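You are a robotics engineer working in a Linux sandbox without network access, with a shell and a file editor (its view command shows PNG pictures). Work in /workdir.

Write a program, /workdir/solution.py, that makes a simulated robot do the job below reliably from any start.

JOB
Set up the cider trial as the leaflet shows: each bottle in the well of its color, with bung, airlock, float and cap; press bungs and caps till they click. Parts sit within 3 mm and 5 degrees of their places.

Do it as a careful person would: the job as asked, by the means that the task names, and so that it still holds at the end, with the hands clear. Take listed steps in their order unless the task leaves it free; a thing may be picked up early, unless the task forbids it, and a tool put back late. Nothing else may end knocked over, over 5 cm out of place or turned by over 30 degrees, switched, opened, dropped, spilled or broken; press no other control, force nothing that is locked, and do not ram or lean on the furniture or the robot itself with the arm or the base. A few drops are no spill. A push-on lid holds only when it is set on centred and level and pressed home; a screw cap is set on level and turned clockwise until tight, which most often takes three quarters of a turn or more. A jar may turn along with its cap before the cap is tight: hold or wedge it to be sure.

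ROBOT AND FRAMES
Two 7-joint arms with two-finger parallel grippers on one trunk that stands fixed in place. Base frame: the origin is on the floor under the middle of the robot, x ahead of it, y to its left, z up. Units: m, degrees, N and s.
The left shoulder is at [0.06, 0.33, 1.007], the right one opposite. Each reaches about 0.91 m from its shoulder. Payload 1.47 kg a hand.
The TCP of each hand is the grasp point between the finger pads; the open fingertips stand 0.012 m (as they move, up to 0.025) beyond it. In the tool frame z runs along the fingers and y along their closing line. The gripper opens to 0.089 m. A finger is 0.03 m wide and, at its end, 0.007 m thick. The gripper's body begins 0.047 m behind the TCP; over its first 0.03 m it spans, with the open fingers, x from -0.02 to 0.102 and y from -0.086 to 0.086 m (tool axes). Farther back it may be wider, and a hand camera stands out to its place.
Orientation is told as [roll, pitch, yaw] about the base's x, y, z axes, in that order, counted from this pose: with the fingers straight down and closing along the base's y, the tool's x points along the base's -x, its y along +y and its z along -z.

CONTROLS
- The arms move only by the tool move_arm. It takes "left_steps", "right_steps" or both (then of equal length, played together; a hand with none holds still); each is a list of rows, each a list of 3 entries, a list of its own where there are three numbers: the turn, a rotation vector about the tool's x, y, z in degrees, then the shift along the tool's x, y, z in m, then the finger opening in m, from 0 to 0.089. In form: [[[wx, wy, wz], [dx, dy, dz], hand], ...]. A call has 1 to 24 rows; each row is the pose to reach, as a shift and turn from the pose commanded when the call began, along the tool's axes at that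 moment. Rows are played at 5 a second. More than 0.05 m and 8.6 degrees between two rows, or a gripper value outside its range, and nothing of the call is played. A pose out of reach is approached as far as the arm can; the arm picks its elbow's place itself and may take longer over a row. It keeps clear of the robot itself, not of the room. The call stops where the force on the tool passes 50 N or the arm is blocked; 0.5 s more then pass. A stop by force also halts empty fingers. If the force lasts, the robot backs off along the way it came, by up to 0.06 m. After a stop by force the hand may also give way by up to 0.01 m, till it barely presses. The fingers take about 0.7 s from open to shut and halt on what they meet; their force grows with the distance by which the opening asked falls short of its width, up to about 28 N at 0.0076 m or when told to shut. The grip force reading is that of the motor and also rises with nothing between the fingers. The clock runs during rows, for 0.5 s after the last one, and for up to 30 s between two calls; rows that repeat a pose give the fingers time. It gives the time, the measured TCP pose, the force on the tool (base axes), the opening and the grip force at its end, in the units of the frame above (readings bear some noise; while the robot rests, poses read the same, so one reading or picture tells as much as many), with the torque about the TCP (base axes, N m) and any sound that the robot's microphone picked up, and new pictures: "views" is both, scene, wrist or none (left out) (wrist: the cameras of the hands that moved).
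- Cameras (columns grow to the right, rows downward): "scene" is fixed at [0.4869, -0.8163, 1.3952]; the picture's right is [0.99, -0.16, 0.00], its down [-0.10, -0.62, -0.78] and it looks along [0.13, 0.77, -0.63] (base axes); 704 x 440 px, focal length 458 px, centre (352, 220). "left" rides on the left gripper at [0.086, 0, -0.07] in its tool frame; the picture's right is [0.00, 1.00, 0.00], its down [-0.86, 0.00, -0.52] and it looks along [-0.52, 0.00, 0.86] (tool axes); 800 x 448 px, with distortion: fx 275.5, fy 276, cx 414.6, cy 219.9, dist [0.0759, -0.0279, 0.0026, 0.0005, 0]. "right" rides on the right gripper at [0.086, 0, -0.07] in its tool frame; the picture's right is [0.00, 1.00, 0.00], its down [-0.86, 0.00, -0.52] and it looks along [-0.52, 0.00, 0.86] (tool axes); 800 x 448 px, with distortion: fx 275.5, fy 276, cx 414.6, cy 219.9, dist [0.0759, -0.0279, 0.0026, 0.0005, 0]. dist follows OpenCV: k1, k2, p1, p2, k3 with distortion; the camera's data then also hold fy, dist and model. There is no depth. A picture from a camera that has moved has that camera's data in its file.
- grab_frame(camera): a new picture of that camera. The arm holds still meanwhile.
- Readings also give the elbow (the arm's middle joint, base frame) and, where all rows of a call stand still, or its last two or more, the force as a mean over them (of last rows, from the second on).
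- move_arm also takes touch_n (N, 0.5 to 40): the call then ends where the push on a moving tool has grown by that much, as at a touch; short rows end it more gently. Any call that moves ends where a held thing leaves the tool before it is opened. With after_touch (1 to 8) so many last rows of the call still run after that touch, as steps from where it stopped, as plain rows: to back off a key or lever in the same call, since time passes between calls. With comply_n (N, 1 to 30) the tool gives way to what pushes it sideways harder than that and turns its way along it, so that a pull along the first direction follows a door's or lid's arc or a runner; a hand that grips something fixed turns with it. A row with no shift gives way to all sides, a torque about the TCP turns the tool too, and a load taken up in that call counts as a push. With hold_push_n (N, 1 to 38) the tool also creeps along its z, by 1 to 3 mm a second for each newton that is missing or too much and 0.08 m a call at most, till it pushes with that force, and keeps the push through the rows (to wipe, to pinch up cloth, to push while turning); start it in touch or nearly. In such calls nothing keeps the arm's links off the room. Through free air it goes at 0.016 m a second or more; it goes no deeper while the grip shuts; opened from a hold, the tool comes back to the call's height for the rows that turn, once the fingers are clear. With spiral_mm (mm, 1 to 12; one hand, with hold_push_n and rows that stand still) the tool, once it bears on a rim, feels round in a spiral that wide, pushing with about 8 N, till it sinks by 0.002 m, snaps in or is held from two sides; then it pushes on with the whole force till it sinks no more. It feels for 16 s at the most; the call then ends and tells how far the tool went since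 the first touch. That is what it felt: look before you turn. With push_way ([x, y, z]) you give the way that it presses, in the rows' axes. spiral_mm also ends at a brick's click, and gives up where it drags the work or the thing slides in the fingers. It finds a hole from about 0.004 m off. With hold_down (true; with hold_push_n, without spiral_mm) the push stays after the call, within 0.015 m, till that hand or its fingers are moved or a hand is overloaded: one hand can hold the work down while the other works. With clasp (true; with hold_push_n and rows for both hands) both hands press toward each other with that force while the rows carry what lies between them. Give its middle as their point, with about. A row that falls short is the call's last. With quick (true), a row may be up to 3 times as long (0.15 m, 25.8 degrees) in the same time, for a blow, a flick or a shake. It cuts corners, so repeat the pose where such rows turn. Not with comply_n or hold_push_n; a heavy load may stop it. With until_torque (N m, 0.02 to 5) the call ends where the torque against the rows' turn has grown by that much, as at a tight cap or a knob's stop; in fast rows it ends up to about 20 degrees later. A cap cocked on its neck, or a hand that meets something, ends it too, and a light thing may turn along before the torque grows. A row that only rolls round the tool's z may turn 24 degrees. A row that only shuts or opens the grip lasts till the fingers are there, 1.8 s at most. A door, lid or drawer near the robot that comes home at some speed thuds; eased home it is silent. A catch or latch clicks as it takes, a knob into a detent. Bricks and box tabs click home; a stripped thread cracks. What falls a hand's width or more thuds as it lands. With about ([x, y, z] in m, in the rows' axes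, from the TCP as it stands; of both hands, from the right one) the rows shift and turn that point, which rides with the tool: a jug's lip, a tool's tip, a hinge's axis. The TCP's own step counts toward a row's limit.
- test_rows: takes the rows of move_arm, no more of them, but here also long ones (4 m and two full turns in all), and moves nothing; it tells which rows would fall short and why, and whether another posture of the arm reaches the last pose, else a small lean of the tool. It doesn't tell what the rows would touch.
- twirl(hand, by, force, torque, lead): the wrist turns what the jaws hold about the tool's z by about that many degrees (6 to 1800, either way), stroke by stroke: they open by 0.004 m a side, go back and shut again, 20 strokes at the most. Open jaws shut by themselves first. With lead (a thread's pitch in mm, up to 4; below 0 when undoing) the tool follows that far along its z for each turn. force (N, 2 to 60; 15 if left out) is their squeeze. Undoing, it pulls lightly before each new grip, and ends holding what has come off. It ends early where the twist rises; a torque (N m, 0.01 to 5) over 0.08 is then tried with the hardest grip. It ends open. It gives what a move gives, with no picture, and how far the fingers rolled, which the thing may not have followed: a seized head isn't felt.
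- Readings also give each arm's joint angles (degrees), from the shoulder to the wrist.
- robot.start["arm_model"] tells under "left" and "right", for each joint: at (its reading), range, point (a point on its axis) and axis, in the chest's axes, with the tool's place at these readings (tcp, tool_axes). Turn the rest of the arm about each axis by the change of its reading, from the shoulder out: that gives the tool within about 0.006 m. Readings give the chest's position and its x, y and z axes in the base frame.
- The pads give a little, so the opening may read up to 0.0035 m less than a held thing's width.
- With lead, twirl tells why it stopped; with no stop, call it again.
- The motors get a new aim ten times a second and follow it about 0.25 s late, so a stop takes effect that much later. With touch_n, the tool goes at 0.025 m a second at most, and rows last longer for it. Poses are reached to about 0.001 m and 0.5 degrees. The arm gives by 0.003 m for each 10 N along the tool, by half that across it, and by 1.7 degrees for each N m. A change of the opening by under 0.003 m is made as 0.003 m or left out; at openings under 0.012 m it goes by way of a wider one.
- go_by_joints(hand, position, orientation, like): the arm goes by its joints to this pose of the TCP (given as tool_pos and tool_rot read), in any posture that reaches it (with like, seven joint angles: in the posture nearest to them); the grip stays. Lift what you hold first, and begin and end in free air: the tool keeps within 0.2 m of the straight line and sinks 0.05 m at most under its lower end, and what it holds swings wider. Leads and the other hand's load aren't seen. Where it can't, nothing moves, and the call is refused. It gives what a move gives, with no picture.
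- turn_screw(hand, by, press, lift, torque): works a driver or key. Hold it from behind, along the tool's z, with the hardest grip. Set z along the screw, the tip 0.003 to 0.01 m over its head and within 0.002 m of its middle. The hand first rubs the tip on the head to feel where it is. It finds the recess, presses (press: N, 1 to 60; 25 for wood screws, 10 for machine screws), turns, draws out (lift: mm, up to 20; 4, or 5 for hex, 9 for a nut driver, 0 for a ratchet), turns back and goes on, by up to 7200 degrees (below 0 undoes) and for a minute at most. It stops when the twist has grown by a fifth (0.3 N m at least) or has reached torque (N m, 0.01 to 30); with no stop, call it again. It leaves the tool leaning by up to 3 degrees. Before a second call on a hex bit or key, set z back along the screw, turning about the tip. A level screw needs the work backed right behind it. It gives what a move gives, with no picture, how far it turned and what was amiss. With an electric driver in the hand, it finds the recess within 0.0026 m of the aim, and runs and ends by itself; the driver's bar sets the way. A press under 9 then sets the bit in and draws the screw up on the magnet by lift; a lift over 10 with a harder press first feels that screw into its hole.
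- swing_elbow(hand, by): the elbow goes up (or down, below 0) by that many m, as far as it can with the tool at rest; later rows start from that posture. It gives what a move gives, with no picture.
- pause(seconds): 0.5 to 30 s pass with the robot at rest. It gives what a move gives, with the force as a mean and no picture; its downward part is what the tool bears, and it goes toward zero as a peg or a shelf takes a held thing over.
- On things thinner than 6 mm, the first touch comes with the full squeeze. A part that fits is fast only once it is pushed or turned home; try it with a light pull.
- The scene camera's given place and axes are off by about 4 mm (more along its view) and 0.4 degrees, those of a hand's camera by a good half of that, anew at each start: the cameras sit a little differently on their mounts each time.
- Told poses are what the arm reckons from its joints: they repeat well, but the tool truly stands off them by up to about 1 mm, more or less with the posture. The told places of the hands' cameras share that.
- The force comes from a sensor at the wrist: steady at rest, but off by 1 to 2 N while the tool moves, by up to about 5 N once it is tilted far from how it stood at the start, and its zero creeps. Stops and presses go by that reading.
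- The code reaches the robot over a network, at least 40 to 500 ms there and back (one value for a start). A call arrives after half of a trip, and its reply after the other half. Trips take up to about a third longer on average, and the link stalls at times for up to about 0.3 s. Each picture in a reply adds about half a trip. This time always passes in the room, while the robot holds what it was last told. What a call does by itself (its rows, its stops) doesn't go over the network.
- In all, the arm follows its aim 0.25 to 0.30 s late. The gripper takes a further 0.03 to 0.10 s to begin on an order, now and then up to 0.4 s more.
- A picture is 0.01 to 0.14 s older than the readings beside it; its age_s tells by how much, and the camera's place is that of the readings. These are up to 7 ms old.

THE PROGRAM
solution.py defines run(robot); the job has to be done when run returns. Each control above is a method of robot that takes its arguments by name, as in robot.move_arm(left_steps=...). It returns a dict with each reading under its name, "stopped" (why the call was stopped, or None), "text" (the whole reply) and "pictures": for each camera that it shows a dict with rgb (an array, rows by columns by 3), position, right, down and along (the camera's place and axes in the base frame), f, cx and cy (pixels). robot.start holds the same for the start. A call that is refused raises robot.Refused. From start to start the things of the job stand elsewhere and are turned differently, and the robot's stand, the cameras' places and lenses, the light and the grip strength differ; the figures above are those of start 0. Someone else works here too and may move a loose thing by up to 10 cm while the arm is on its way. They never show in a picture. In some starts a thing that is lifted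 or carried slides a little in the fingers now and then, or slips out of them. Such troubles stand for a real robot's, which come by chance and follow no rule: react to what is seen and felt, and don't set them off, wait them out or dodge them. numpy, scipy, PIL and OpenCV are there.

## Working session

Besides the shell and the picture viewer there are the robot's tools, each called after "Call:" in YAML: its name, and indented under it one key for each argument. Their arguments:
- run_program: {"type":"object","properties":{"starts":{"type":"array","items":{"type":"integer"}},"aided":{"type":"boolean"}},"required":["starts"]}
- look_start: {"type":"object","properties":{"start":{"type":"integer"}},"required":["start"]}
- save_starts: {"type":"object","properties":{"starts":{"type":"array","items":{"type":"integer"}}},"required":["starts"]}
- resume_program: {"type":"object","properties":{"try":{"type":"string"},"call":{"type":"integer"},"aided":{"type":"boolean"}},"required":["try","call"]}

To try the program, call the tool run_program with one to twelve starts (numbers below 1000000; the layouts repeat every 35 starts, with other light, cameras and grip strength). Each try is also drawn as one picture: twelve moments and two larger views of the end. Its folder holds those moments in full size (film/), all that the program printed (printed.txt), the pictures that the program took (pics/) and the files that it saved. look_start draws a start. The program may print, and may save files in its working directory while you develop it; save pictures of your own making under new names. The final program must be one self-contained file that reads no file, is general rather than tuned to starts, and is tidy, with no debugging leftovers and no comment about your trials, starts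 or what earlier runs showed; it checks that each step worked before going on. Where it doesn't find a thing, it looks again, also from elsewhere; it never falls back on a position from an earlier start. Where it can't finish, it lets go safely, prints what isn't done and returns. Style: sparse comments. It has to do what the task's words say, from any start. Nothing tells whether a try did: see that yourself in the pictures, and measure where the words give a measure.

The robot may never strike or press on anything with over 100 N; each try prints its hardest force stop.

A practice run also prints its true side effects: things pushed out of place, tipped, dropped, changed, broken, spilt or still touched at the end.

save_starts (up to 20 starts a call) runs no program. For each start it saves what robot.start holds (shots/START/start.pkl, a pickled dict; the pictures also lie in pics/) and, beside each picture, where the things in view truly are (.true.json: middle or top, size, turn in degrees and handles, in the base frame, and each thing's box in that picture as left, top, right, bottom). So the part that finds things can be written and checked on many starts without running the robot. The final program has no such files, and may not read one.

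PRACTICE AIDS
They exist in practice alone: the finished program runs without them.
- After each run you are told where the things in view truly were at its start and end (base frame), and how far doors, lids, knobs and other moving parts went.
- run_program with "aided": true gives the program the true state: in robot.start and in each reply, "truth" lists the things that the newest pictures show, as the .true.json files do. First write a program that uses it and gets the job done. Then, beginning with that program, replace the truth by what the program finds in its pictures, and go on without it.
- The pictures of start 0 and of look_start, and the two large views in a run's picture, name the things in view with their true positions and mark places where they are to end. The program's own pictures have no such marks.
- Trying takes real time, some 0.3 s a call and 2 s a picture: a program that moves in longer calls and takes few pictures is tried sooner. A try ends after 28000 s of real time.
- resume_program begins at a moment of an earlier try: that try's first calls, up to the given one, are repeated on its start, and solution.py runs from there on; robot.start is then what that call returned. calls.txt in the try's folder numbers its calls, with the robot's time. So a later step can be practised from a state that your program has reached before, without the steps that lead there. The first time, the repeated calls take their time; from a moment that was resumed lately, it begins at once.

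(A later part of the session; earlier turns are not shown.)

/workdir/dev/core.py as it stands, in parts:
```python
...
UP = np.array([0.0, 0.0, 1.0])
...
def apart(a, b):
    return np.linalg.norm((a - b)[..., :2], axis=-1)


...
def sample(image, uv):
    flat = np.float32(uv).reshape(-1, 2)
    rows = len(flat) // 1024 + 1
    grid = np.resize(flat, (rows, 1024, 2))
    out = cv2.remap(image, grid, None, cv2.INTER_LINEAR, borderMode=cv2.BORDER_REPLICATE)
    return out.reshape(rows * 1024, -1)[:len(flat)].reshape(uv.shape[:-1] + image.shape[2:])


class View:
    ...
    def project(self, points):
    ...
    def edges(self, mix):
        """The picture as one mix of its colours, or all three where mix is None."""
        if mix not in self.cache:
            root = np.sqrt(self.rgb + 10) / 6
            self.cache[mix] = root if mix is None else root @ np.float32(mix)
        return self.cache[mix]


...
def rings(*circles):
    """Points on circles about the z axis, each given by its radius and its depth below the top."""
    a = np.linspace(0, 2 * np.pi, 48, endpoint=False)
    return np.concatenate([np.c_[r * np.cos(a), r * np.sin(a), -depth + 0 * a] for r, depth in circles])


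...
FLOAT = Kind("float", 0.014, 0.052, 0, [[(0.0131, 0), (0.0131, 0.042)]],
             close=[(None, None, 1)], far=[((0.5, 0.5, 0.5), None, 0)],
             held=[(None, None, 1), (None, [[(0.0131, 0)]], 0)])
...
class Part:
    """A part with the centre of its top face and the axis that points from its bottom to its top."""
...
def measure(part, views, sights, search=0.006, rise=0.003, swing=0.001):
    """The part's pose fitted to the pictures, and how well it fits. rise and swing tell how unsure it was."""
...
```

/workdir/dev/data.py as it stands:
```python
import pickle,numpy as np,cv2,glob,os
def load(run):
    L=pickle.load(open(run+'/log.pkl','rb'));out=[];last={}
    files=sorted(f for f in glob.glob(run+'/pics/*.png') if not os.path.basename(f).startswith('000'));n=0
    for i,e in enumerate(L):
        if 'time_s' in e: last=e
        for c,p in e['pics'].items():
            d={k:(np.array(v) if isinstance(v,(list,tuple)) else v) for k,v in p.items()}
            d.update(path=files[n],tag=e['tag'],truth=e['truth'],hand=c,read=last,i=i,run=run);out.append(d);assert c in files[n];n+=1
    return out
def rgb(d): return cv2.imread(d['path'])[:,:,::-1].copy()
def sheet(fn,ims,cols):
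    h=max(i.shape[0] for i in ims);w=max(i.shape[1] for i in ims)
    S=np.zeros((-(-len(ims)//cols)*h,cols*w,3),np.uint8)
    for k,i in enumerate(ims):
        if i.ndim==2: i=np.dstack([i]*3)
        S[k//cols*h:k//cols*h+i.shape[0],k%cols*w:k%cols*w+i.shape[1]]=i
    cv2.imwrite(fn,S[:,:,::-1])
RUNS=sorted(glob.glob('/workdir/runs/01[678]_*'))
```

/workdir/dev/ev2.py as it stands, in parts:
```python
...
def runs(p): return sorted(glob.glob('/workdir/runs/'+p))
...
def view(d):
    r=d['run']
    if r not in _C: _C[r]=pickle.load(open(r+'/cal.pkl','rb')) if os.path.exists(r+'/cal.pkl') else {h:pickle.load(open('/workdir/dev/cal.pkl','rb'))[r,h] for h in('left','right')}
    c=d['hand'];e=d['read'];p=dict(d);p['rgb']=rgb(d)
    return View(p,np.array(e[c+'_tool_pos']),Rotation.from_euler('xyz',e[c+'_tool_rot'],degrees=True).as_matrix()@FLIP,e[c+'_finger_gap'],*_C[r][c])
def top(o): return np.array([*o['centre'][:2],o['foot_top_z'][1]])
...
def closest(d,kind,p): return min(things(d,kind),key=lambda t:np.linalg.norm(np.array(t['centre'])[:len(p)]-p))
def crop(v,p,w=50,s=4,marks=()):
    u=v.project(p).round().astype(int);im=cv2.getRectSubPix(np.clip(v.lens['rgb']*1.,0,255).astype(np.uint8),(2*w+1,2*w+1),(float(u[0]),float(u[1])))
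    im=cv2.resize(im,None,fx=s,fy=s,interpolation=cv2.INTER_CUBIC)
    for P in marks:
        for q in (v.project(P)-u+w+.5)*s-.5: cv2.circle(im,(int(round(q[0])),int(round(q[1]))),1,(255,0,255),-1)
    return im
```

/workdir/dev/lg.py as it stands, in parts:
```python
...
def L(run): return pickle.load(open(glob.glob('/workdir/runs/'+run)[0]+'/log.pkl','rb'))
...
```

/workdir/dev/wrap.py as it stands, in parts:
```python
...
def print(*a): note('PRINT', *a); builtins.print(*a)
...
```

View /workdir/start0/pics/000_scene.png

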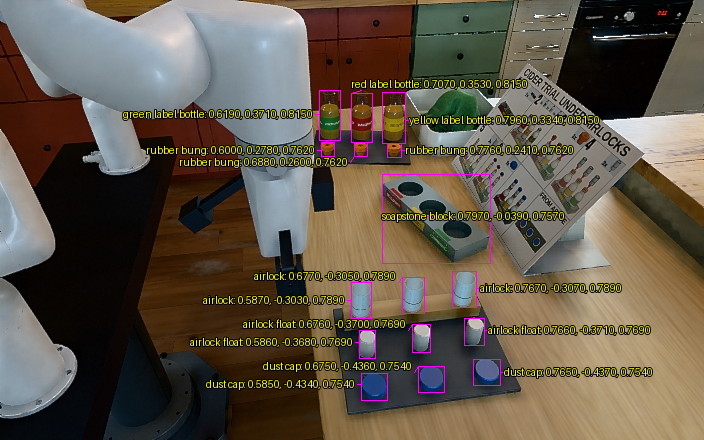

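```bash
cd /workdir && python - <<'E'
import json,glob,collections
names=collections.Counter()
for f in glob.glob('shots/*/pics/*.true.json'):
    d=json.load(open(f))
    T=d if isinstance(d,list) else d.get('things',d)
    for t in T: names[t['name']]+=1
print(names)
print(T[0])
E
cat runs/021_start22/printed.txt | head -30; grep -v "=measure " runs/021_start3/out.txt | cut -c1-170 | head -150
```

```text
Counter({'airlock': 315, 'airlock float': 315, 'rubber bung': 315, 'dust cap': 315, 'soapstone block': 105, 'red label bottle': 105, 'yellow label bottle': 105, 'green label bottle': 105})
{'name': 'soapstone block', 'centre': [0.798, -0.015, 0.757], 'size': [0.27, 0.09, 0.035], 'yaw': -83.0, 'tilt': 0, 'foot_top_z': [0.74, 0.775], 'box': [316, 307, 461, 364]}
The bottle: it does not go in.
The bottle: the arm did not get through.
The bung: the arm did not get through.
The bung: the arm did not get through.
Not done: a bung and what goes on top of it, as the arm did not get through.
The float: it is not seated.
The float: it does not go in.
The float: it does not go in.
The float: it does not go in.
The float: it does not go in.
The float: it does not go in.
The float: it does not go in.
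The float: it slipped out of the fingers.
Not done: a float and what goes on top of it, as too many attempts failed.
The float: it is not seated.
Not done: a float and what goes on top of it, as no hand can get at it.
   0.0 >survey #0 
  34.1 >mount #16  bottle[0.5922 0.3432 0.8829] site[ 0.734 -0.12 ]
  34.1  >plan #16  bottle[0.5922 0.3432 0.8829] site[ 0.734 -0.12 ]
  34.1   =plan (left G(1,30,w34) None)
  34.1  >pick #16  left bottle[0.5922 0.3432 0.8829] G(1,30,w34)
  48.5   =pick True
  48.5  >insert #23  left bottle[0.5916 0.3405 0.8827] site[ 0.734 -0.12 ]
  61.7    =measure_held (bottle[ 0.6865 -0.0895  0.9308] 0.900)
  69.0     release at [ 0.732  -0.1214  0.8916] F [-0.1 -0.2 -0.4] part z 0.8832
  73.2  >seated #31  left bottle[ 0.733  -0.1213  0.8841] site[ 0.733 -0.121]
  76.7   =seated True
  76.7 >mount #35  bottle[0.7698 0.3646 0.882 ] site[ 0.741 -0.037]
  76.7  >plan #35  bottle[0.7698 0.3646 0.882 ] site[ 0.741 -0.037]
  76.7   =plan (left G(3,30,w34) None)
  76.7  >pick #35  left bottle[0.7698 0.3646 0.882 ] G(3,30,w34)
  90.7   =pick True
  90.7  >insert #43  left bottle[0.77   0.3641 0.882 ] site[ 0.741 -0.037]
 103.3    =measure_held (bottle[ 0.6916 -0.0113  0.9317] 0.953)
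 110.7     release at [ 0.7398 -0.0365  0.8906] F [-0.1  0.   0.2] part z 0.8829
 115.0  >seated #51  left bottle[ 0.7411 -0.0366  0.8836] site[ 0.741 -0.037]
 119.3   =seated True
 119.3 >mount #55  bottle[0.6819 0.3561 0.8825] site[0.749 0.048]
 119.3  >plan #55  bottle[0.6819 0.3561 0.8825] site[0.749 0.048]
 119.3   =plan (left G(2,30,w34) None)
 119.3  >pick #55  left bottle[0.6819 0.3561 0.8825] G(2,30,w34)
 131.5   =pick True
 131.5  >insert #62  left bottle[0.6809 0.3521 0.8824] site[0.749 0.048]
 140.5    =measure_held (bottle[0.6968 0.0682 0.9289] 0.969)
 147.9     release at [0.7478 0.0483 0.8901] F [ 0.3 -0.7  0.1] part z 0.8827
 152.2  >seated #69  left bottle[0.7488 0.048  0.8832] site[0.749 0.048]
 155.8   =seated True
 155.8 >mount #73  bung[0.6047 0.2471 0.778 ] site[ 0.733 -0.121]
 155.8  >plan #73  bung[0.6047 0.2471 0.778 ] site[ 0.733 -0.121]
 155.8   =plan (right G(47,30,w36) None)
 155.8  >pick #73  right bung[0.6047 0.2471 0.778 ] G(47,30,w36)
 174.1 PRINT The bung: it is not where it was.
 174.1  >recover #78  right bung[0.6047 0.2471 0.778 ]
 176.2  >search #79  bung[0.6047 0.2471 0.778 ]
 194.6    =identify (bung[0.6314 0.3205 0.776 ][-0.03  0.03  1.  ] 1.000)
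 194.6    =identify (bung[0.7302 0.0585 0.8572][-0.87  0.48  0.11] 0.549)
 194.6    =identify (bung[0.8312 0.7496 0.761 ][ 0.72 -0.59  0.36] 0.355)
 194.6    =identify (bung[ 0.7939 -0.0742  0.7584][-0.83 -0.51  0.21] 0.273)
 194.6    =identify (bung[0.764  0.0215 0.7977][-0.31  0.84  0.44] 0.337)
 194.6    =identify (bung[0.6392 0.5927 0.7609][0.5  0.78 0.37] 0.071)
 194.6   >examine #85  bung[0.6314 0.3205 0.776 ][-0.03  0.03  1.  ]
 205.0     =identify (bung[0.6321 0.32   0.7754][0.05 0.   1.  ] 1.000)
 205.0    =examine (bung[0.6321 0.32   0.7754][0.05 0.   1.  ] 1.000)
 205.0  >plan #91  bung[0.6321 0.32   0.7754][0.05 0.   1.  ] site[ 0.733 -0.121]
 205.0   =plan (left G(-1,35,w36) None)
 205.0  >pick #91  left bung[0.6321 0.32   0.7754][0.05 0.   1.  ] G(-1,35,w36)
 213.4   =pick True
 213.4  >insert #98  left bung[0.6321 0.32   0.7751][0.05 0.   1.  ] site[ 0.733 -0.121]
 226.2    =measure_held (bung[ 0.6865 -0.0932  0.9322] 0.999)
 233.0     release at [ 0.7304 -0.1208  0.9225] F [-1.4  1.   9.1] part z 0.9046
 236.6  >seated #106  left bung[ 0.7335 -0.1224  0.8952] site[ 0.733 -0.121]
 240.1   =seated True
 240.1  >press #110  left bung[ 0.7326 -0.1215  0.9006] site[ 0.733 -0.121]
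 256.6    stopped stopped in row 3 (left hand): the arm was blocked; the commanded pose is now the measured 
 260.2    stopped stopped in row 12 (left hand): the arm was blocked; the commanded pose is now the measured
 261.6   =press False
 261.6  >press #124  left bung[ 0.7326 -0.1215  0.9006] site[ 0.733 -0.121]
 279.1    stopped stopped in row 3 (left hand): the arm was blocked; the commanded pose is now the measured 
 282.7    heard snap
 282.7    stopped stopped in row 12 (left hand): the arm was blocked; the commanded pose is now the measured
 284.4   =press True
 284.4 >mount #139  bung[0.6938 0.2588 0.7782] site[ 0.741 -0.037]
 284.4  >plan #139  bung[0.6938 0.2588 0.7782] site[ 0.741 -0.037]
 284.4   =plan (left G(-6,30,w36) None)
 284.4  >pick #139  left bung[0.6938 0.2588 0.7782] G(-6,30,w36)
 297.2   =pick True
 297.2  >insert #147  left bung[0.6931 0.2581 0.775 ] site[ 0.741 -0.037]
 305.7    =measure_held (bung[ 0.6927 -0.0104  0.9289] 0.984)
 312.6     release at [ 0.7395 -0.0377  0.9194] F [-0.1  0.7  6.3] part z 0.8994
 316.2  >seated #154  left bung[ 0.7413 -0.0375  0.8954] site[ 0.741 -0.037]
 319.7   =seated True
 319.7  >press #158  left bung[ 0.7404 -0.0376  0.9007] site[ 0.741 -0.037]
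 333.1    heard snap
 336.5   =press True
 336.5 >mount #170  bung[0.7831 0.2704 0.7785] site[0.749 0.048]
 336.5  >plan #170  bung[0.7831 0.2704 0.7785] site[0.749 0.048]
 336.5   =plan (left G(-5,30,w36) None)
 336.5  >pick #170  left bung[0.7831 0.2704 0.7785] G(-5,30,w36)
 347.4   =pick True
 347.4  >insert #177  left bung[0.7824 0.2698 0.7746] site[0.749 0.048]
 354.8    =measure_held (bung[0.6993 0.0687 0.9292] 0.921)
 361.1     release at [0.7486 0.0475 0.9214] F [-2.2  1.1  9.9] part z 0.9030
 364.7  >seated #184  left bung[0.7498 0.0474 0.8954] site[0.749 0.048]
 368.2   =seated True
 368.2  >press #188  left bung[0.7488 0.0479 0.9042] site[0.749 0.048]
 384.4    heard snap
 387.9   =press True
 387.9 >mount #202  airlock[ 0.5967 -0.2792  0.8293] site[0.749 0.048]
 387.9  >plan #202  airlock[ 0.5967 -0.2792  0.8293] site[0.749 0.048]
 387.9   =plan (left G(-49,30,w33) None)
 387.9  >pick #202  left airlock[ 0.5967 -0.2792  0.8293] G(-49,30,w33)
 400.1   =pick True
 400.1  >insert #209  left airlock[ 0.5955 -0.2798  0.8277] site[0.749 0.048]
 410.8    =measure_held (airlock[0.6985 0.0695 0.9937] 0.937)
 418.0     release at [0.7456 0.0494 0.9478] F [-0.2  0.3  2.3] part z 0.9499
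 421.5  >seated #216  left airlock[0.7489 0.0481 0.9504] site[0.749 0.048]
 425.0   =seated True
 425.0 >mount #220  airlock[ 0.6862 -0.2894  0.8288] site[ 0.741 -0.037]
 425.0  >plan #220  airlock[ 0.6862 -0.2894  0.8288] site[ 0.741 -0.037]
 425.0   =plan (right G(4,30,w33) None)
 425.0  >pick #220  right airlock[ 0.6862 -0.2894  0.8288] G(4,30,w33)
 443.2   =pick True
 443.2  >insert #229  right airlock[ 0.6857 -0.2897  0.8302] site[ 0.741 -0.037]
 451.3    =measure_held (airlock[ 0.6902 -0.0593  0.9931] 0.976)
 458.4     release at [ 0.739  -0.0375  0.9522] F [-1.3 -0.9  4.9] part z 0.9517
 462.6  >seated #236  right airlock[ 0.7414 -0.0365  0.9505] site[ 0.741 -0.037]
 466.1   =seated True
 466.1 >mount #240  airlock[ 0.7757 -0.2991  0.8295] site[ 0.733 -0.121]
 466.1  >plan #240  airlock[ 0.7757 -0.2991  0.8295] site[ 0.733 -0.121]
 466.1   =plan (right G(2,30,w33) None)
 466.1  >pick #240  right airlock[ 0.7757 -0.2991  0.8295] G(2,30,w33)
 477.3   =pick True
 477.3  >insert #247  right airlock[ 0.7753 -0.2995  0.831 ] site[ 0.733 -0.121]
 484.1    =measure_held (airlock[ 0.6801 -0.138   0.9929][-0.01 -0.    1.  ] 0.968)
 491.1    stopped stopped in row 18 (right hand): the force on the tool changed by as much as was asked; the
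 491.1     release at [ 0.7322 -0.1224  0.9523] F [-1.2 -0.5  0.8] part z 0.9526
 494.4  >seated #254  right airlock[ 0.7345 -0.1215  0.9503] site[ 0.733 -0.121]
 497.9   =seated True
 497.9 >mount #258  float[ 0.5888 -0.3442  0.7878] site[0.749 0.048]
 497.9  >plan #258  float[ 0.5888 -0.3442  0.7878] site[0.749 0.048]
 497.9   =plan (right G(-2,30,w26) None)
 497.9  >pick #258  right float[ 0.5888 -0.3442  0.7878] G(-2,30,w26)
 508.6   =pick True
 508.6  >insert #265  right float[ 0.5893 -0.3445  0.7891] site[0.749 0.048]
 520.4    =measure_held (float[0.7017 0.0221 1.0144] 0.943)
 526.5     release at [0.7481 0.0474 0.9878] F [-0.3 -0.3  0.2] part z 0.9732
 529.3  >seated #273  right float[0.7497 0.0491 0.9406] site[0.749 0.048]
 532.8   =seated False
 532.8 PRINT The float: it is not seated.
 532.8  >recover #277  right float[0.7497 0.0491 0.9406]
 534.9  >search #278  float[0.7497 0.0491 0.9406]
 552.0    =identify (float[ 0.7686 -0.3617  0.7602][-0.04  1.   -0.09] 0.604)
 552.0    =identify (float[0.9301 0.0848 0.7524][-0.01 -1.    0.01] 0.561)
 552.0    =identify (float[0.9534 0.1148 0.75  ][-0.99 -0.01 -0.13] 0.693)
 552.0    =identify (float[0.8782 0.2318 0.7559][-1.    0.03  0.02] 0.444)
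 552.0    =identify (float[0.748  0.0599 0.9645][0.02 1.   0.03] 0.393)
 552.0    =identify (float[0.9447 0.4916 0.7538][-0.87  0.49 -0.  ] 0.345)
 552.0    =identify (float[0.89   0.3458 0.7525][ 0.04 -1.   -0.08] 0.617)
 552.0    =identify (float[ 0.9193 -0.0092  0.7517][-0.81 -0.58 -0.11] 0.567)
 552.0   >examine #285  float[0.9534 0.1148 0.75  ][-0.99 -0.01 -0.13]
 562.3     =identify (float[0.9639 0.1249 0.7506][ 0.02  1.   -0.  ] 0.368)
 562.3    =examine (float[0.9639 0.1249 0.7506][ 0.02  1.   -0.  ] 0.368)
 565.0    =identify (float[ 0.7404 -0.3857  0.7659][-0.99  0.03  0.15] 0.472)
 565.0    =identify (float[ 0.6672 -0.3708  0.7639][-0.35  0.94  0.01] 0.632)
 565.0    =identify (float[0.9278 0.1242 0.7539][-0.37  0.93 -0.01] 0.496)
 565.0    =identify (float[0.7503 0.0469 0.9923][ 0.01 -0.01  1.  ] 0.337)
```

```bash
cd /workdir/dev && python lg.py 021_start3 110 139 left bung | cut -c1-200; python lg.py 021_start3 188 202 left bung | cut -c1-200; python - <<'E'
from lg import *
G=L('021_start3')
for i in (122,137): print(G[i]['stopped'], {k:v for k,v in G[i].items() if k not in('truth','pics') and not k.startswith('right')})
E
```

```text
110 242.0 [ 0.7294 -0.1219  0.9553] az-34 t35 sl36 F [ 0.2  0.  -0.5] g 0.0 [29 49  7 61 -8 34  3] [0.734, -0.122, 0.888] 4  
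111 243.4 [ 0.7312 -0.1206  0.9325] az-34 t35 sl39 F [ 0.3 -0.3 -0.3] g 0.0 [29 50  7 62 -8 31  3] [0.734, -0.122, 0.888] 4  
112 244.7 [ 0.731  -0.1207  0.9279] az-34 t35 sl40 F [ 0.3  0.1 -0.2] g 0.0 [29 50  7 63 -8 31  3] [0.734, -0.122, 0.888] 4  
113 246.0 [ 0.7311 -0.121   0.9275] az-34 t35 sl40 F [-0.4 -0.1  2.3] g 0.0 [29 50  7 63 -8 31  3] [0.734, -0.122, 0.888] 4  
114 247.2 [ 0.7309 -0.1209  0.9275] az-34 t36 sl41 F [-0.2 -0.9  5.6] g 0.0 [29 50  7 64 -8 30  4] [0.734, -0.122, 0.888] 4  
115 248.5 [ 0.7307 -0.1208  0.9274] az-34 t36 sl43 F [ 0.5 -0.3  8.4] g 0.0 [29 50  6 64 -8 29  4] [0.734, -0.122, 0.887] 4  
116 249.8 [ 0.7306 -0.1208  0.9275] az-34 t36 sl43 F [-1.1  0.9 11.8] g 0.0 [29 50  6 64 -8 29  4] [0.734, -0.122, 0.887] 4  
117 251.1 [ 0.7303 -0.1205  0.9273] az-34 t37 sl45 F [-0.7  0.1 14.5] g 0.0 [29 49  6 65 -8 28  4] [0.733, -0.122, 0.887] 5  
118 252.3 [ 0.7306 -0.1205  0.9263] az-34 t37 sl45 F [-1.3  0.9 17.5] g 0.0 [29 49  6 66 -8 27  4] [0.734, -0.122, 0.887] 5  
119 253.6 [ 0.7304 -0.1204  0.9262] az-34 t37 sl47 F [-0.8  0.5 19.7] g 0.0 [29 49  6 66 -8 27  4] [0.734, -0.122, 0.887] 5  
120 254.9 [ 0.7302 -0.1203  0.9261] az-34 t38 sl48 F [-0.3  0.1 22.7] g 0.0 [29 49  6 67 -8 26  4] [0.734, -0.122, 0.886] 5  
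121 256.6 [ 0.7304 -0.1204  0.926 ] az-34 t38 sl49 F [-0.7  0.7  1.1] g 0.0 [29 49  6 67 -8 25  4] [0.734, -0.122, 0.886] 5  row 3 (left hand): the arm was blocked; 
122 260.2 [ 0.7292 -0.1201  0.925 ] az-34 t42 sl62 F [-0.6  0.4  1.5] g 0.0 [29 47  6 73 -9 17  5] [0.734, -0.122, 0.886] 6  row 12 (left hand): the arm was blocked 
123 261.6 [ 0.7313 -0.1204  0.943 ] az-34 t42 sl58 F [ 0.5  0.1 -0.5] g 0.0 [29 46  6 71 -8 19  5] [0.734, -0.122, 0.886] 6  
124 263.3 [ 0.7318 -0.12    0.9533] az-34 t35 sl35 F [ 0.7  0.  -0.6] g 0.0 [29 49  7 60 -8 34  3] [0.734, -0.122, 0.886] 6  
125 264.8 [ 0.7305 -0.121   0.9318] az-34 t35 sl39 F [ 0.4 -0.2 -0.2] g 0.0 [29 50  6 62 -8 31  4] [0.734, -0.122, 0.886] 6  
126 266.0 [ 0.7305 -0.1209  0.9278] az-34 t35 sl40 F [ 0.3 -0.3 -0.6] g 0.0 [29 50  6 63 -8 31  4] [0.734, -0.122, 0.886] 6  
127 267.3 [ 0.7307 -0.1211  0.9258] az-34 t35 sl40 F [0.2 0.1 2.3] g 0.0 [29 50  6 63 -8 31  4] [0.734, -0.122, 0.886] 5  
128 268.5 [ 0.7305 -0.1209  0.9258] az-34 t36 sl42 F [ 0.9 -1.2  5.6] g 0.0 [29 50  6 64 -8 30  4] [0.733, -0.122, 0.886] 5  
129 269.8 [ 0.7305 -0.121   0.9257] az-34 t36 sl42 F [-0.5  0.7  9.2] g 0.0 [29 50  6 64 -8 29  4] [0.734, -0.122, 0.886] 5  
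130 271.1 [ 0.7304 -0.1208  0.9257] az-34 t36 sl44 F [-0.3 -0.5 11.6] g 0.0 [29 50  6 65 -8 29  4] [0.734, -0.122, 0.886] 5  
131 272.3 [ 0.7302 -0.1208  0.9256] az-34 t37 sl45 F [ 0.1  0.1 14.4] g 0.0 [29 50  6 65 -8 28  4] [0.733, -0.122, 0.886] 5  
132 273.6 [ 0.7302 -0.1207  0.9255] az-34 t37 sl45 F [-1.1  0.4 18.1] g 0.0 [29 49  6 65 -8 27  4] [0.734, -0.122, 0.886] 5  
133 274.9 [ 0.7298 -0.1208  0.9255] az-34 t37 sl47 F [-0.4  0.2 21. ] g 0.0 [29 49  6 66 -8 27  4] [0.734, -0.122, 0.886] 5  
134 276.1 [ 0.7296 -0.1207  0.9254] az-34 t37 sl48 F [ 0.  -0.1 23.9] g 0.0 [29 49  6 67 -8 26  4] [0.734, -0.122, 0.886] 5  
135 277.4 [ 0.7294 -0.1206  0.9253] az-34 t38 sl50 F [ 0.2 -0.1 27.1] g 0.0 [29 49  6 67 -8 25  4] [0.734, -0.122, 0.886] 6  
136 279.1 [ 0.7297 -0.1207  0.9253] az-34 t38 sl50 F [-1.5  0.7  2.4] g 0.0 [29 49  6 68 -8 25  4] [0.734, -0.122, 0.886] 6  row 3 (left hand): the arm was blocked; 
137 282.7 [ 0.7297 -0.1202  0.9216] az-34 t42 sl61 F [ 0.7 -0.2  1.1] g 0.0 [29 48  5 73 -9 17  5] [0.734, -0.123, 0.882] 1  row 12 (left hand): the arm was blocked 
138 284.4 [ 0.7312 -0.1207  0.9432] az-34 t42 sl57 F [ 0.3  0.  -0.7] g 0.0 [29 46  6 71 -9 20  5] [0.734, -0.123, 0.882] 1  
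188 370.1 [0.7494 0.0477 0.957 ] az-22 t30 sl79 F [ 0.2  0.2 -0.3] g 0.0 [19 36  4 80 -4 34  2] [0.749, 0.048, 0.892] 1  
189 371.6 [0.7499 0.0475 0.9358] az-22 t30 sl82 F [ 0.3  0.  -0.2] g 0.0 [19 37  4 81 -4 31  2] [0.749, 0.048, 0.892] 1  
190 372.8 [0.7499 0.0472 0.9321] az-22 t30 sl83 F [ 0.   0.1 -0.4] g 0.0 [19 37  4 81 -4 31  2] [0.749, 0.048, 0.892] 1  
191 374.1 [0.7497 0.0471 0.9318] az-22 t30 sl84 F [ 0.6 -1.1  3.5] g 0.0 [19 37  4 82 -4 30  2] [0.749, 0.048, 0.892] 1  
192 375.4 [0.7496 0.0471 0.9317] az-22 t30 sl85 F [-0.4  0.5  7.4] g 0.0 [19 37  4 82 -4 30  3] [0.749, 0.048, 0.892] 1  
193 376.6 [0.7494 0.0472 0.9276] az-22 t31 sl86 F [ 1.6 -0.6  7. ] g 0.0 [19 37  4 82 -4 29  3] [0.749, 0.048, 0.887] 1  
194 377.9 [0.7494 0.0472 0.9275] az-22 t31 sl87 F [-0.4  0.2 11. ] g 0.0 [19 37  4 83 -4 28  3] [0.749, 0.048, 0.887] 1  
195 379.1 [0.7491 0.0473 0.9274] az-22 t31 sl89 F [-0.4  0.2 14.1] g 0.0 [19 37  4 83 -4 28  3] [0.749, 0.048, 0.887] 1  
196 380.4 [0.7493 0.0476 0.9268] az-22 t31 sl89 F [-1.6  0.7 17.9] g 0.0 [19 37  4 83 -4 27  3] [0.749, 0.048, 0.887] 1  
197 381.7 [0.7491 0.0477 0.9263] az-22 t32 sl91 F [-1.1  0.6 20.2] g 0.0 [19 37  4 84 -5 27  3] [0.749, 0.048, 0.886] 1  
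198 383.1 [0.7489 0.048  0.9262] az-22 t32 sl92 F [-1.2  1.  23.3] g 0.0 [19 37  4 84 -5 26  3] [0.749, 0.048, 0.886] 2  
199 384.4 [0.749  0.0473 0.9219] az-22 t32 sl93 F [ 2.  -1.2 22.1] g 0.0 [19 37  4 85 -5 25  3] [0.749, 0.048, 0.882] 1  
200 385.6 [0.7492 0.0471 0.9217] az-22 t32 sl93 F [ 0.   0.1 25.8] g 0.0 [19 37  3 85 -5 25  3] [0.749, 0.048, 0.882] 0  
201 387.9 [0.7494 0.0479 0.947 ] az-22 t30 sl81 F [ 0.2  0.3 -0.5] g 0.0 [19 36  4 80 -4 32  2] [0.749, 0.048, 0.882] 0  
stopped in row 12 (left hand): the arm was blocked; the commanded pose is now the measured one {'stopped': 'stopped in row 12 (left hand): the arm was blocked; the commanded pose is now the measured one', 'time_s': 260.2, 'left_tool_pos': [0.7292, -0.1201, 0.925], 'left_tool_rot': [0.1, 41.9, 145.9], 'left_contact_force': [-0.6, 0.4, 1.5], 'left_mean force': [-0.07, 0.19, 25.18], 'left_torque': [0.0, 0.08, -0.04], 'left_finger_gap': 0.0, 'left_grasp_force': 22.0, 'left_joint angles': [29.5, 47.6, 6.0, 73.2, -9.2, 17.6, 5.4], 'left_elbow': [0.2759, 0.2019, 1.1662], "left joints allow a turn about the tool's z of": [210.0, -210.0], 'chest position': [-0.0001, 0.0001, 1.007], 'chest axes': [[1.0, 0.0, 0.0001], [0.0, 1.0, 0.0], [-0.0001, 0.0, 1.0]], 'stops so far': 2, 'stopped in row 12 (left hand)': 'the arm was blocked; the commanded pose is now the measured one', 'call': 'move_arm', 'tag': 'press bung'}
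stopped in row 12 (left hand): the arm was blocked; the commanded pose is now the measured one {'stopped': 'stopped in row 12 (left hand): the arm was blocked; the commanded pose is now the measured one', 'time_s': 282.7, 'left_tool_pos': [0.7297, -0.1202, 0.9216], 'left_tool_rot': [-0.2, 41.7, 145.9], 'left_contact_force': [0.7, -0.2, 1.1], 'left_mean force': [-0.3, 0.5, 25.08], 'left_torque': [-0.05, -0.04, 0.0], 'left_finger_gap': 0.0, 'left_grasp_force': 22.1, 'left_joint angles': [29.7, 48.0, 5.6, 73.0, -9.4, 17.6, 5.7], 'left_elbow': [0.2771, 0.2001, 1.1641], "left joints allow a turn about the tool's z of": [210.0, -210.0], 'chest position': [0.0001, -0.0002, 1.0071], 'chest axes': [[1.0, 0.0, 0.0], [0.0, 1.0, 0.0], [0.0, 0.0, 1.0]], 'heard': 'snap', 'stops so far': 4, 'stopped in row 12 (left hand)': 'the arm was blocked; the commanded pose is now the measured one', 'call': 'move_arm', 'tag': 'press bung'}
```

```bash
cd /workdir/dev && grep -v "=identify" ../runs/021_start22/out.txt | sed -n 20,62p | cut -c1-150; python lg.py 021_start22 38 52 right bottle | cut -c1-170; cat t7.py t8.py t9.py
```

```text
  83.5    =measure (bottle[0.5679 0.1565 0.8753] 1.000)
  85.9    =measure (bottle[0.5679 0.1561 0.8747] 0.885)
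  85.9    =measure (bottle[0.5679 0.1564 0.875 ] 0.920)
  88.9    =measure (bottle[0.5681 0.1558 0.8743] 0.731)
  88.9    =measure (bottle[0.568  0.1562 0.8749] 0.822)
  91.3   =pick True
  91.3  >insert #37  right bottle[0.568  0.1562 0.8749] site[ 0.832 -0.154]
 103.7    =measure_held (bottle[ 0.7778 -0.1669  0.9291][-0.02 -0.    1.  ] 0.897)
 109.4    stopped stopped in row 9 (right hand): the force on the tool changed by as much as was asked; the 
 113.9    =measure_held (bottle[ 0.7777 -0.1662  0.9292][-0.02 -0.    1.  ] 0.913)
 119.7    stopped stopped in row 9 (right hand): the force on the tool changed by as much as was asked; the 
 124.3    =measure_held (bottle[ 0.7776 -0.1663  0.929 ] 0.905)
 130.0    stopped stopped in row 9 (right hand): the force on the tool changed by as much as was asked; the 
 134.5    =measure_held (bottle[ 0.7773 -0.1659  0.9299] 0.881)
 140.2    stopped stopped in row 9 (right hand): the force on the tool changed by as much as was asked; the 
 144.7    =measure_held (bottle[ 0.7778 -0.1655  0.93  ] 0.879)
 150.3    stopped stopped in row 8 (right hand): the force on the tool changed by as much as was asked; the 
 154.9    =measure_held (bottle[ 0.7772 -0.1652  0.9295][-0.03 -0.01  1.  ] 0.911)
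 160.7    stopped stopped in row 9 (right hand): the force on the tool changed by as much as was asked; the 
 162.6 PRINT The bottle: it does not go in.
 162.6  >recover #69  right bottle[0.568  0.1562 0.8749]
 162.6   >put_down #69  right bottle[ 0.8297 -0.157   0.9332] [ 0.684 -0.159  0.74 ] R(15,30)
 170.2    stopped stopped in row 10 (right hand): the force on the tool changed by as much as was asked; the
 170.2     release at [ 0.6824 -0.1597  0.8821] F [-0.2  0.2 -3.2] part z 0.8735
 174.1  >search #73  bottle[ 0.684  -0.159   0.8755]
 180.0   >examine #77  bottle[0.8454 0.1835 0.779 ][ 0.99 -0.16 -0.01]
 202.5    =examine (bottle[0.7826 0.2044 0.8824][-0.02  0.01  1.  ] 0.219)
 215.9   >examine #89  bottle[ 0.685  -0.1588  0.875 ]
 227.9    =examine (bottle[ 0.6843 -0.1594  0.8745] 0.735)
 227.9  >plan #95  bottle[ 0.6843 -0.1594  0.8745] site[ 0.831 -0.153]
 227.9   =plan (right G(15,30,w34) None)
 227.9  >pick #95  right bottle[ 0.6843 -0.1594  0.8745] G(15,30,w34)
 231.0    =measure (bottle[ 0.6842 -0.1595  0.8746] 1.000)
 231.0    =measure (bottle[ 0.6842 -0.1595  0.8748] 1.000)
 233.4    =measure (bottle[ 0.6841 -0.1594  0.8746] 0.931)
 233.4    =measure (bottle[ 0.6841 -0.1594  0.8745] 0.962)
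 236.4    =measure (bottle[ 0.6839 -0.1596  0.8741] 0.826)
 236.4    =measure (bottle[ 0.6841 -0.1595  0.8746] 0.894)
 238.8   =pick True
 238.8  >insert #102  right bottle[ 0.6841 -0.1595  0.8746] site[ 0.831 -0.153]
 242.4    =measure_held (bottle[ 0.7766 -0.1659  0.9279][-0.02 -0.01  1.  ] 0.901)
 250.5     release at [ 0.8298 -0.1536  0.89  ] F [-0.8  0.2 -2. ] part z 0.8822
 254.2  >seated #108  right bottle[ 0.8311 -0.1534  0.8836] site[ 0.831 -0.153]
38 102.7 [ 0.7762 -0.1674  0.9375] az13 t30 sl93 F [-0.7  0.4 -4.4] g 0.0339 [  5  35   9  85 -10  30   6] [0.779, -0.168, 0.863] 0  
39 103.7 [ 0.7762 -0.1673  0.9375] az13 t30 sl93 F [-0.8  0.3 -4.5] g 0.0339 [  5  35   9  85 -10  30   6] [0.779, -0.168, 0.863] 0  
41 106.9 [ 0.8302 -0.1537  0.9229] az13 t30 sl41 F [-0.7  0.3 -4.3] g 0.0339 [  7  49   9  63 -10  37   5] [0.833, -0.154, 0.849] 0  
42 109.4 [ 0.83   -0.1538  0.9138] az13 t30 sl42 F [-0.8  0.3 -4.7] g 0.0339 [  7  49   8  64 -10  36   5] [0.833, -0.154, 0.839] 0  row 9 (right hand): the force on the 
43 111.2 [ 0.8297 -0.1536  0.9326] az13 t30 sl40 F [-1.   0.3 -4.5] g 0.0339 [ 7 48  9 63 -9 38  4] [0.832, -0.154, 0.858] 0  
44 113.9 [ 0.7761 -0.1663  0.9377] az13 t30 sl93 F [-0.6  0.4 -4.5] g 0.0339 [ 5 35  9 85 -9 30  5] [0.779, -0.167, 0.863] 0  
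46 117.1 [ 0.8295 -0.1539  0.9232] az13 t30 sl43 F [-1.   0.4 -4. ] g 0.0339 [  7  48   8  64 -10  36   5] [0.833, -0.154, 0.849] 0  
47 119.7 [ 0.83   -0.1533  0.9144] az13 t30 sl43 F [-0.5  0.3 -4.5] g 0.0339 [  7  49   8  65 -10  35   5] [0.832, -0.154, 0.84] 1  row 9 (right hand): the force on the t
48 121.6 [ 0.8292 -0.1543  0.9325] az13 t30 sl42 F [-0.7  0.3 -4.6] g 0.0339 [ 7 48  8 64 -9 37  4] [0.832, -0.155, 0.858] 0  
49 124.3 [ 0.7761 -0.1667  0.9376] az13 t30 sl93 F [-0.8  0.6 -4.5] g 0.0339 [ 5 35  9 85 -9 30  5] [0.778, -0.167, 0.863] 1  
51 127.4 [ 0.8319 -0.1538  0.9229] az13 t30 sl40 F [-1.   0.3 -4.4] g 0.0339 [ 7 49  8 63 -9 37  4] [0.834, -0.154, 0.849] 1  
from ev import *
import time
for r in RUNS:
    D=load(r);O=[d for d in D if d['tag']=='over'];V=[view(d) for d in O];t0=time.time();s=r[-2:];P=[]
    b=[t for t in O[0]['truth'] if 'block' in t['name']][0];B,q=find_block(V,.775);s+=' blk z%.1f'%(1000*(B[2]-.775))
    for kind in (BOTTLE,BUNG,CAP,AIRLOCK,FLOAT):
        C=find_standing(kind,V,B[2]-.027,P);P+=C[:3];T=np.array([top(o) for o in things(O[0],kind.name)])
        s+=' |%s n%d e%.0f z%.0f'%(kind.name[:2],len(C),1000*max(min(apart(c.top,t) for c in C[:3]) for t in T),1000*max([c.top[2]-T[0,2] for c in C[:3]],key=abs))
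    print(s,'%.1fs'%(time.time()-t0))
from ev import *
ims=[]
for r in RUNS:
    for d in load(r):
        if d['tag'].endswith('lost'):
            k=d['tag'].split()[0]
            for t in things(d,k):
                if t['tilt']>10: ims.append(crop(view(d),np.array(t['centre']),35,4))
sheet('/workdir/pics/a.png',ims,4)
from ev2 import *
ims=[]
for r in runs('021*'):
    for d in [d for d in load(r) if d['tag']=='seated float'][:4]:
        v=view(d);p=top(closest(d,'float',v.eye));ims.append(crop(v,p,40,3,[p+rings((.0131,0))[::2]]))
A=np.vstack([np.hstack(ims[:4]),np.hstack(ims[4:])])
O=[]
for r in runs('021*'):
    V=[view(d) for d in load(r) if d['tag'].startswith('survey')]
    bare=np.max([np.prod(layer(v,'wood',.74),axis=0) for v in V],axis=0)
    O.append(np.hstack([np.clip(sample(V[4].rgb,V[4].project(GRID+.74*UP)),0,255),np.dstack([bare*255]*3)])[::-1,::-1].astype(np.uint8))
sheet('/workdir/pics/a.png',[A,np.vstack(O)],1)
```

```bash
cd /workdir/dev && python lg.py 021_start22 52 70 right bottle | grep row | cut -c1-150;python lg.py 021_start22 103 107 right bottle | cut -c1-150; python - <<'E'
from lg import *
G=L('021_start22')
for i in (38,42,47,52,68,105):
    T=G[i]['truth'];b=[t for t in T if 'block' in t['name']][0];y=np.radians(b['yaw'])
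    print(i,b['centre'],b['yaw'],[np.array(b['centre'][:2])+k*.085*np.array([np.cos(y),np.sin(y)]) for k in(-1,1)], G[i]['right_torque'], G[i].get('right_mean force'))
E
```

```text
52 130.0 [ 0.8316 -0.1532  0.9142] az13 t30 sl42 F [-0.6  0.2 -4.2] g 0.0339 [ 7 49  8 64 -9 36  4] [0.833, -0.153, 0.84] 1  row 9 (right hand): the f
57 140.2 [ 0.828  -0.154   0.9122] az13 t30 sl44 F [-0.8  0.6 -5.2] g 0.0339 [ 7 49  8 65 -9 35  4] [0.831, -0.154, 0.838] 0  row 9 (right hand): the 
62 150.3 [ 0.8297 -0.1522  0.9143] az13 t30 sl42 F [-1.  -1.4 -3.6] g 0.0339 [ 8 49  7 64 -9 36  5] [0.833, -0.153, 0.84] 1  row 8 (right hand): the f
67 160.7 [ 0.8302 -0.1559  0.9129] az13 t30 sl44 F [-1.5  0.8 -5.2] g 0.0339 [ 7 49  7 65 -8 35  4] [0.832, -0.156, 0.839] 0  row 9 (right hand): the 
104 245.6 [ 0.8298 -0.1536  0.9226] az13 t30 sl41 F [-0.7  0.6 -4.6] g 0.0339 [ 9 48  5 64 -5 37  2] [0.833, -0.154, 0.849] 1  
105 250.5 [ 0.8298 -0.1536  0.89  ] az13 t30 sl45 F [-0.8  0.2 -2. ] g 0.0339 [ 9 50  4 66 -5 33  2] [0.833, -0.154, 0.817] 1  
106 252.2 [ 0.8298 -0.1537  0.889 ] az13 t30 sl45 F [-0.5  0.6 -0.8] g 0.0555 [ 9 51  4 66 -5 33  2] [0.833, -0.155, 0.816] 0  
38 [0.815, -0.072, 0.757] -79.0 [array([0.7988, 0.0114]), array([ 0.8312, -0.1554])] [-0.05, -0.1, -0.04] [-0.6, 0.32, -4.42]
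42 [0.815, -0.072, 0.757] -79.0 [array([0.7988, 0.0114]), array([ 0.8312, -0.1554])] [-0.02, -0.14, -0.03] None
47 [0.815, -0.072, 0.757] -79.0 [array([0.7988, 0.0114]), array([ 0.8312, -0.1554])] [-0.05, -0.1, -0.04] None
52 [0.815, -0.072, 0.757] -79.0 [array([0.7988, 0.0114]), array([ 0.8312, -0.1554])] [0.0, -0.09, 0.0] None
68 [0.815, -0.072, 0.757] -79.0 [array([0.7988, 0.0114]), array([ 0.8312, -0.1554])] [-0.05, -0.14, -0.05] [-0.99, 0.4, -4.35]
105 [0.815, -0.072, 0.757] -79.0 [array([0.7988, 0.0114]), array([ 0.8312, -0.1554])] [-0.05, -0.1, -0.04] [-1.06, 0.27, -2.46]
```

```bash
cd /workdir/dev && cat > t10.py <<'E'
from ev2 import *
import collections
R=runs('01[678]_*')
D=load(R[5]);print(collections.Counter(d['tag'] for d in D))
E
python t10.py; sed -n 1,231p sol_aided.py | grep -n "look\|tag" | cut -c1-200
```

```text
Counter({'over': 4, 'bottle nadir': 3, 'bottle pre': 3, 'bottle shut': 3, 'bottle target': 3, 'bottle above': 3, 'bottle placed': 3, 'bung nadir': 3, 'bung pre': 3, 'bung shut': 3, 'bung target': 3, 'bung above': 3, 'bung placed': 3, 'bung presslook': 3, 'bung pressed': 3, 'airlock nadir': 3, 'airlock pre': 3, 'airlock shut': 3, 'airlock target': 3, 'airlock above': 3, 'airlock placed': 3, 'float nadir': 3, 'float pre': 3, 'float shut': 3, 'float target': 3, 'float above': 3, 'float placed': 3, 'cap nadir': 3, 'cap pre': 3, 'cap shut': 3, 'cap target': 3, 'cap above': 3, 'cap placed': 3, 'cap presslook': 3, 'cap pressed': 3, 'block': 2})
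21:    def log(s,tag):
24:        print(s.n[0],tag,p1,'e',np.round((p1-p)*1000,1),np.round(Rot.from_matrix(R1@R.T).as_rotvec(degrees=True),1),'F',s.get('contact_force'),'T',s.get('torque'),'g',s.get('finger_gap'),s.get('gra
28:    def go(s,p=None,R=None,gap=None,step=0.03,views='none',hold=1,tag='go',**kw):
39:        s.log(tag)
50:            s.go(s.cmd[0]+p-p1,R@R1.T@s.cmd[1],tag='settle')
70:    h.go(gap=0.,hold=2,tag='shut');h.snap()
71:    h.go([*p[:2],lift],tag='lift')
76:        h.by(d,step=0.0015,tag='push');show(h.last['truth'],name,where)
83:    def __init__(s,r): s.r=r;s.start=r.start;s.tag='';s.truth=r.start['truth'];s.heard=''
89:                if l.startswith('heard'): s.heard+=l;print('      ',s.tag,l)
90:            e={a:b for a,b in r.items() if a not in('pictures','text')};e['call']=k;e['tag']=s.tag
107:def look_tcp(top,R,height):
116:    def tag(t): robot.tag=t
122:    tag('start')
128:            h.go(p,aim(h.az(p),t));tag('over');h.snap()
130:        h.go(look_tcp(c-0.05*R[:,2]*[1,1,0],R,0.18),R);tag('block');h.snap()
136:            p=look_tcp(top,R,0.17);tag(kind+' approach')
138:            h.go(p,R);tag(kind+' nadir');h.snap()
141:            p=tcp_for(top,R,w,depth);tag(kind+' pre')
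145:            tag(kind+' down');h.go(p,step=0.005);h.go(gap=0.,hold=2);tag(kind+' shut');h.snap()
154:        check('shut');tag(kind+' lift');h.by([0,0,0.03],step=0.01)
158:        h.cmd=h.pose();tag(kind+' lost');h.snap();h.go([*p[:2],safe],gap=0.089);h.snap()
167:            R=aim(h.az(target),tilt);p=tcp_for([*target[:2],target[2]+ht],R,w,depth);tag(kind+' carry')
171:                h.go(p+back+[0,0,0.02]);tag(kind+' target');h.snap();ok=check('target')
173:                h.cmd=h.pose();tag(kind+' lost');h.snap();h.go([*h.cmd[0][:2],safe],gap=0.089);h.snap()
183:        tag(kind+' above');h.go(p+[0,0,0.02]);h.go(p+[0,0,0.005]);check('above')
188:        h.snap();f0=h.get('contact_force');tag(kind+' insert');robot.heard=''
194:        tag(kind+' open');h.go(gap=w+0.022,hold=2);h.go(p+[0,0,0.01+depth*0.5])
196:        h.go(look_tcp(top,R,0.16),gap=0.089 if kind in('bottle','airlock','float') else h.gap);tag(kind+' placed');h.snap()
202:        tag(kind+' press');h.go([*h.cmd[0][:2],max(safe,h.cmd[0][2])])
203:        p=look_tcp(top,R,0.16);h.go([*p[:2],safe],R,gap=0.06,step=0.04);h.go(p);tag(kind+' presslook');h.snap();tag(kind+' press')
212:        h.go(p+[0,0,0.01],step=0.01);h.go(look_tcp(top,R,0.16),gap=0.06,hold=3);tag(kind+' pressed');h.snap()
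```

```bash
cd /workdir/dev && cat > t10.py <<'E'
from ev2 import *
R=runs('01[678]_*');A=[];B=[]
for r in R[1::3]:
    D=load(r)
    for tag,o in (('airlock placed',A),('float placed',B)):
        d=[d for d in D if d['tag']==tag][1];v=view(d);p=top(closest(d,'airlock',v.eye+v.axes[2]*.16))
        o.append(crop(v,p-.005*UP,40,3))
sheet('/workdir/pics/a.png',A+B,len(A))
E
python t10.py
```

```text
Traceback (most recent call last):
  File "/workdir/dev/t10.py", line 6, in <module>
    d=[d for d in D if d['tag']==tag][1];v=view(d);p=top(closest(d,'airlock',v.eye+v.axes[2]*.16))
      ~~~~~~~~~~~~~~~~~~~~~~~~~~~~~~~^^^
IndexError: list index out of range
```

View /workdir/pics/a.png

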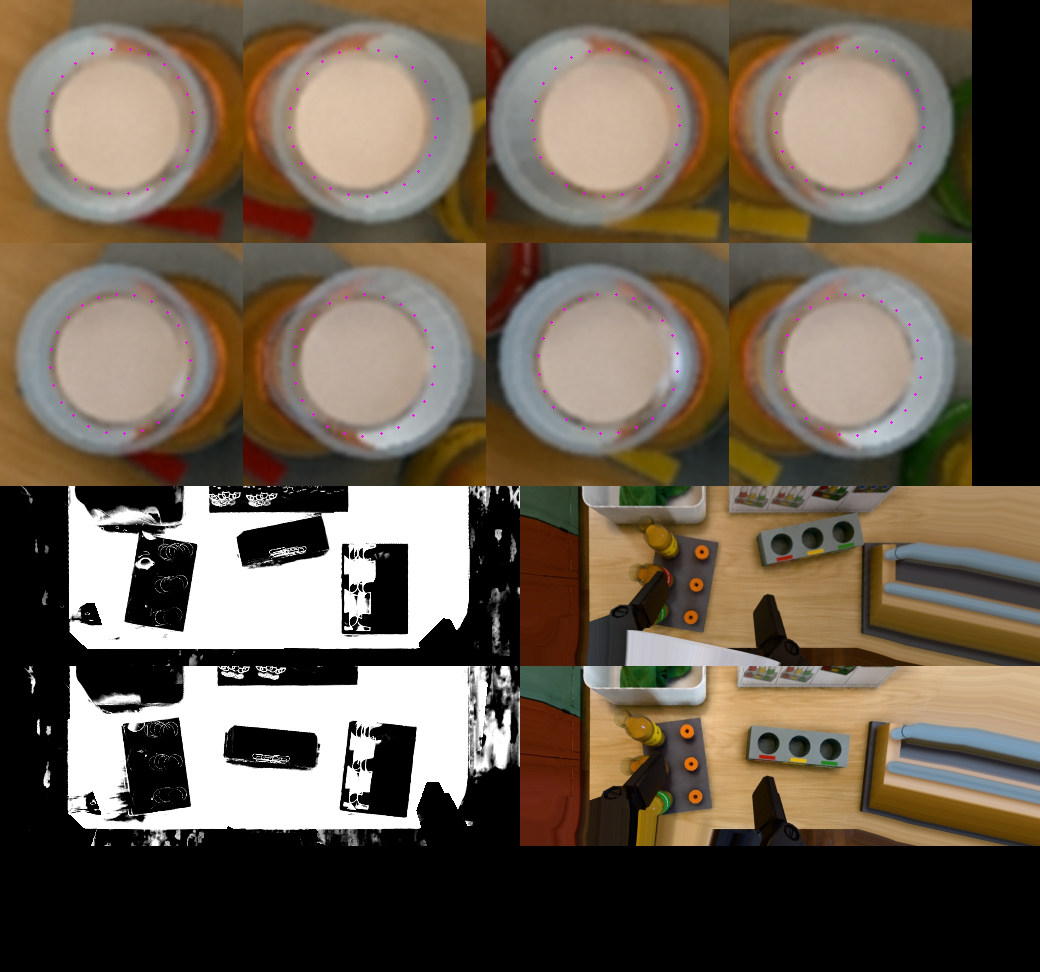

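```bash
cd /workdir/dev && sed -i "s/d=\[d for d in D if d\['tag'\]==tag\]\[1\]/d=([d for d in D if d['tag']==tag] or D)[-1]/" t10.py && python t10.py
```

```text
(no output)
```

View /workdir/pics/a.png

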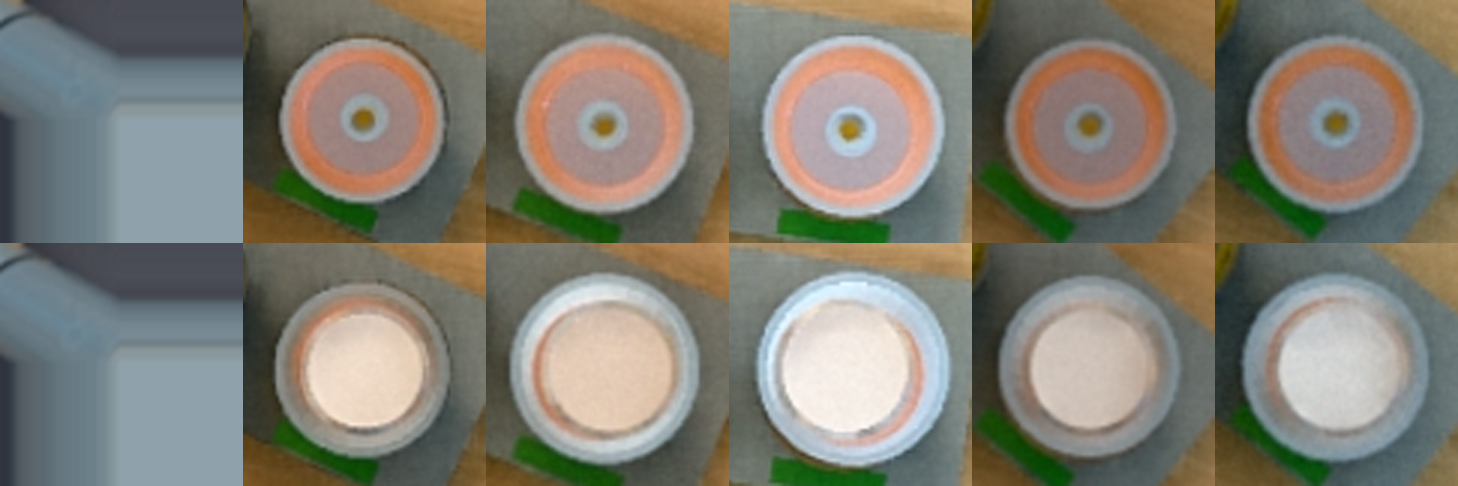

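```bash
cd /workdir/dev && cat > t10.py <<'E'
from ev2 import *
def plain(v,p):
    c=sample(v.edges(None),v.project(p+rings((.001,0),(.003,0),(.005,0),(.007,0),(.009,0))))
    return np.linalg.norm(c.std(0))
for tag in('airlock placed','float placed','seated airlock','seated float'):
  out=[]
  for r in runs('01[678]_*')+runs('021*'):
    D=[d for d in load(r) if d['tag']==tag]
    G=[[d] for d in D] if 'placed' in tag else [D[k:k+2] for k in range(0,len(D),2)]
    for g in G:
        V=[view(d) for d in g];v=V[0];p=top(closest(g[0],'airlock',v.eye+v.axes[2]*.16))-.01*UP
        if abs(p[2]-.941)>.003: continue
        P,q=measure(Part(FLOAT,p),V,[(None,[rings((.012,0))],0)],.003,.004)
        out.append([q,1000*apart(P.top,p),1000*(P.top-p)[2],max(plain(v,P.top) for v in V)])
  out=np.array(out);print(tag,len(out),'\n',np.percentile(out,[0,10,50,90,100],axis=0).T)
E
python t10.py
```

```text
airlock placed 53 
 [[ 0.957  1.     1.     1.     1.   ]
 [ 0.202  0.505  0.962  1.443  1.995]
 [-3.087 -2.612 -1.492 -0.722 -0.095]
 [ 0.238  0.291  0.369  0.408  0.439]]
float placed 53 
 [[ 0.434  0.808  0.896  1.     1.   ]
 [ 0.173  0.614  1.076  2.083  5.318]
 [-5.482 -4.31  -0.893  3.492 11.506]
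 [ 0.024  0.034  0.051  0.077  0.124]]
seated airlock 5 
 [[0.516 0.55  0.606 0.614 0.618]
 [4.589 4.679 5.147 5.877 6.242]
 [0.695 1.212 4.844 5.31  5.388]
 [0.15  0.18  0.235 0.26  0.268]]
seated float 5 
 [[ 0.683  0.685  0.731  0.75   0.757]
 [ 0.455  0.587  0.988  1.43   1.456]
 [-1.143 -0.927  0.684  1.125  1.293]
 [ 0.04   0.044  0.051  0.056  0.057]]
```

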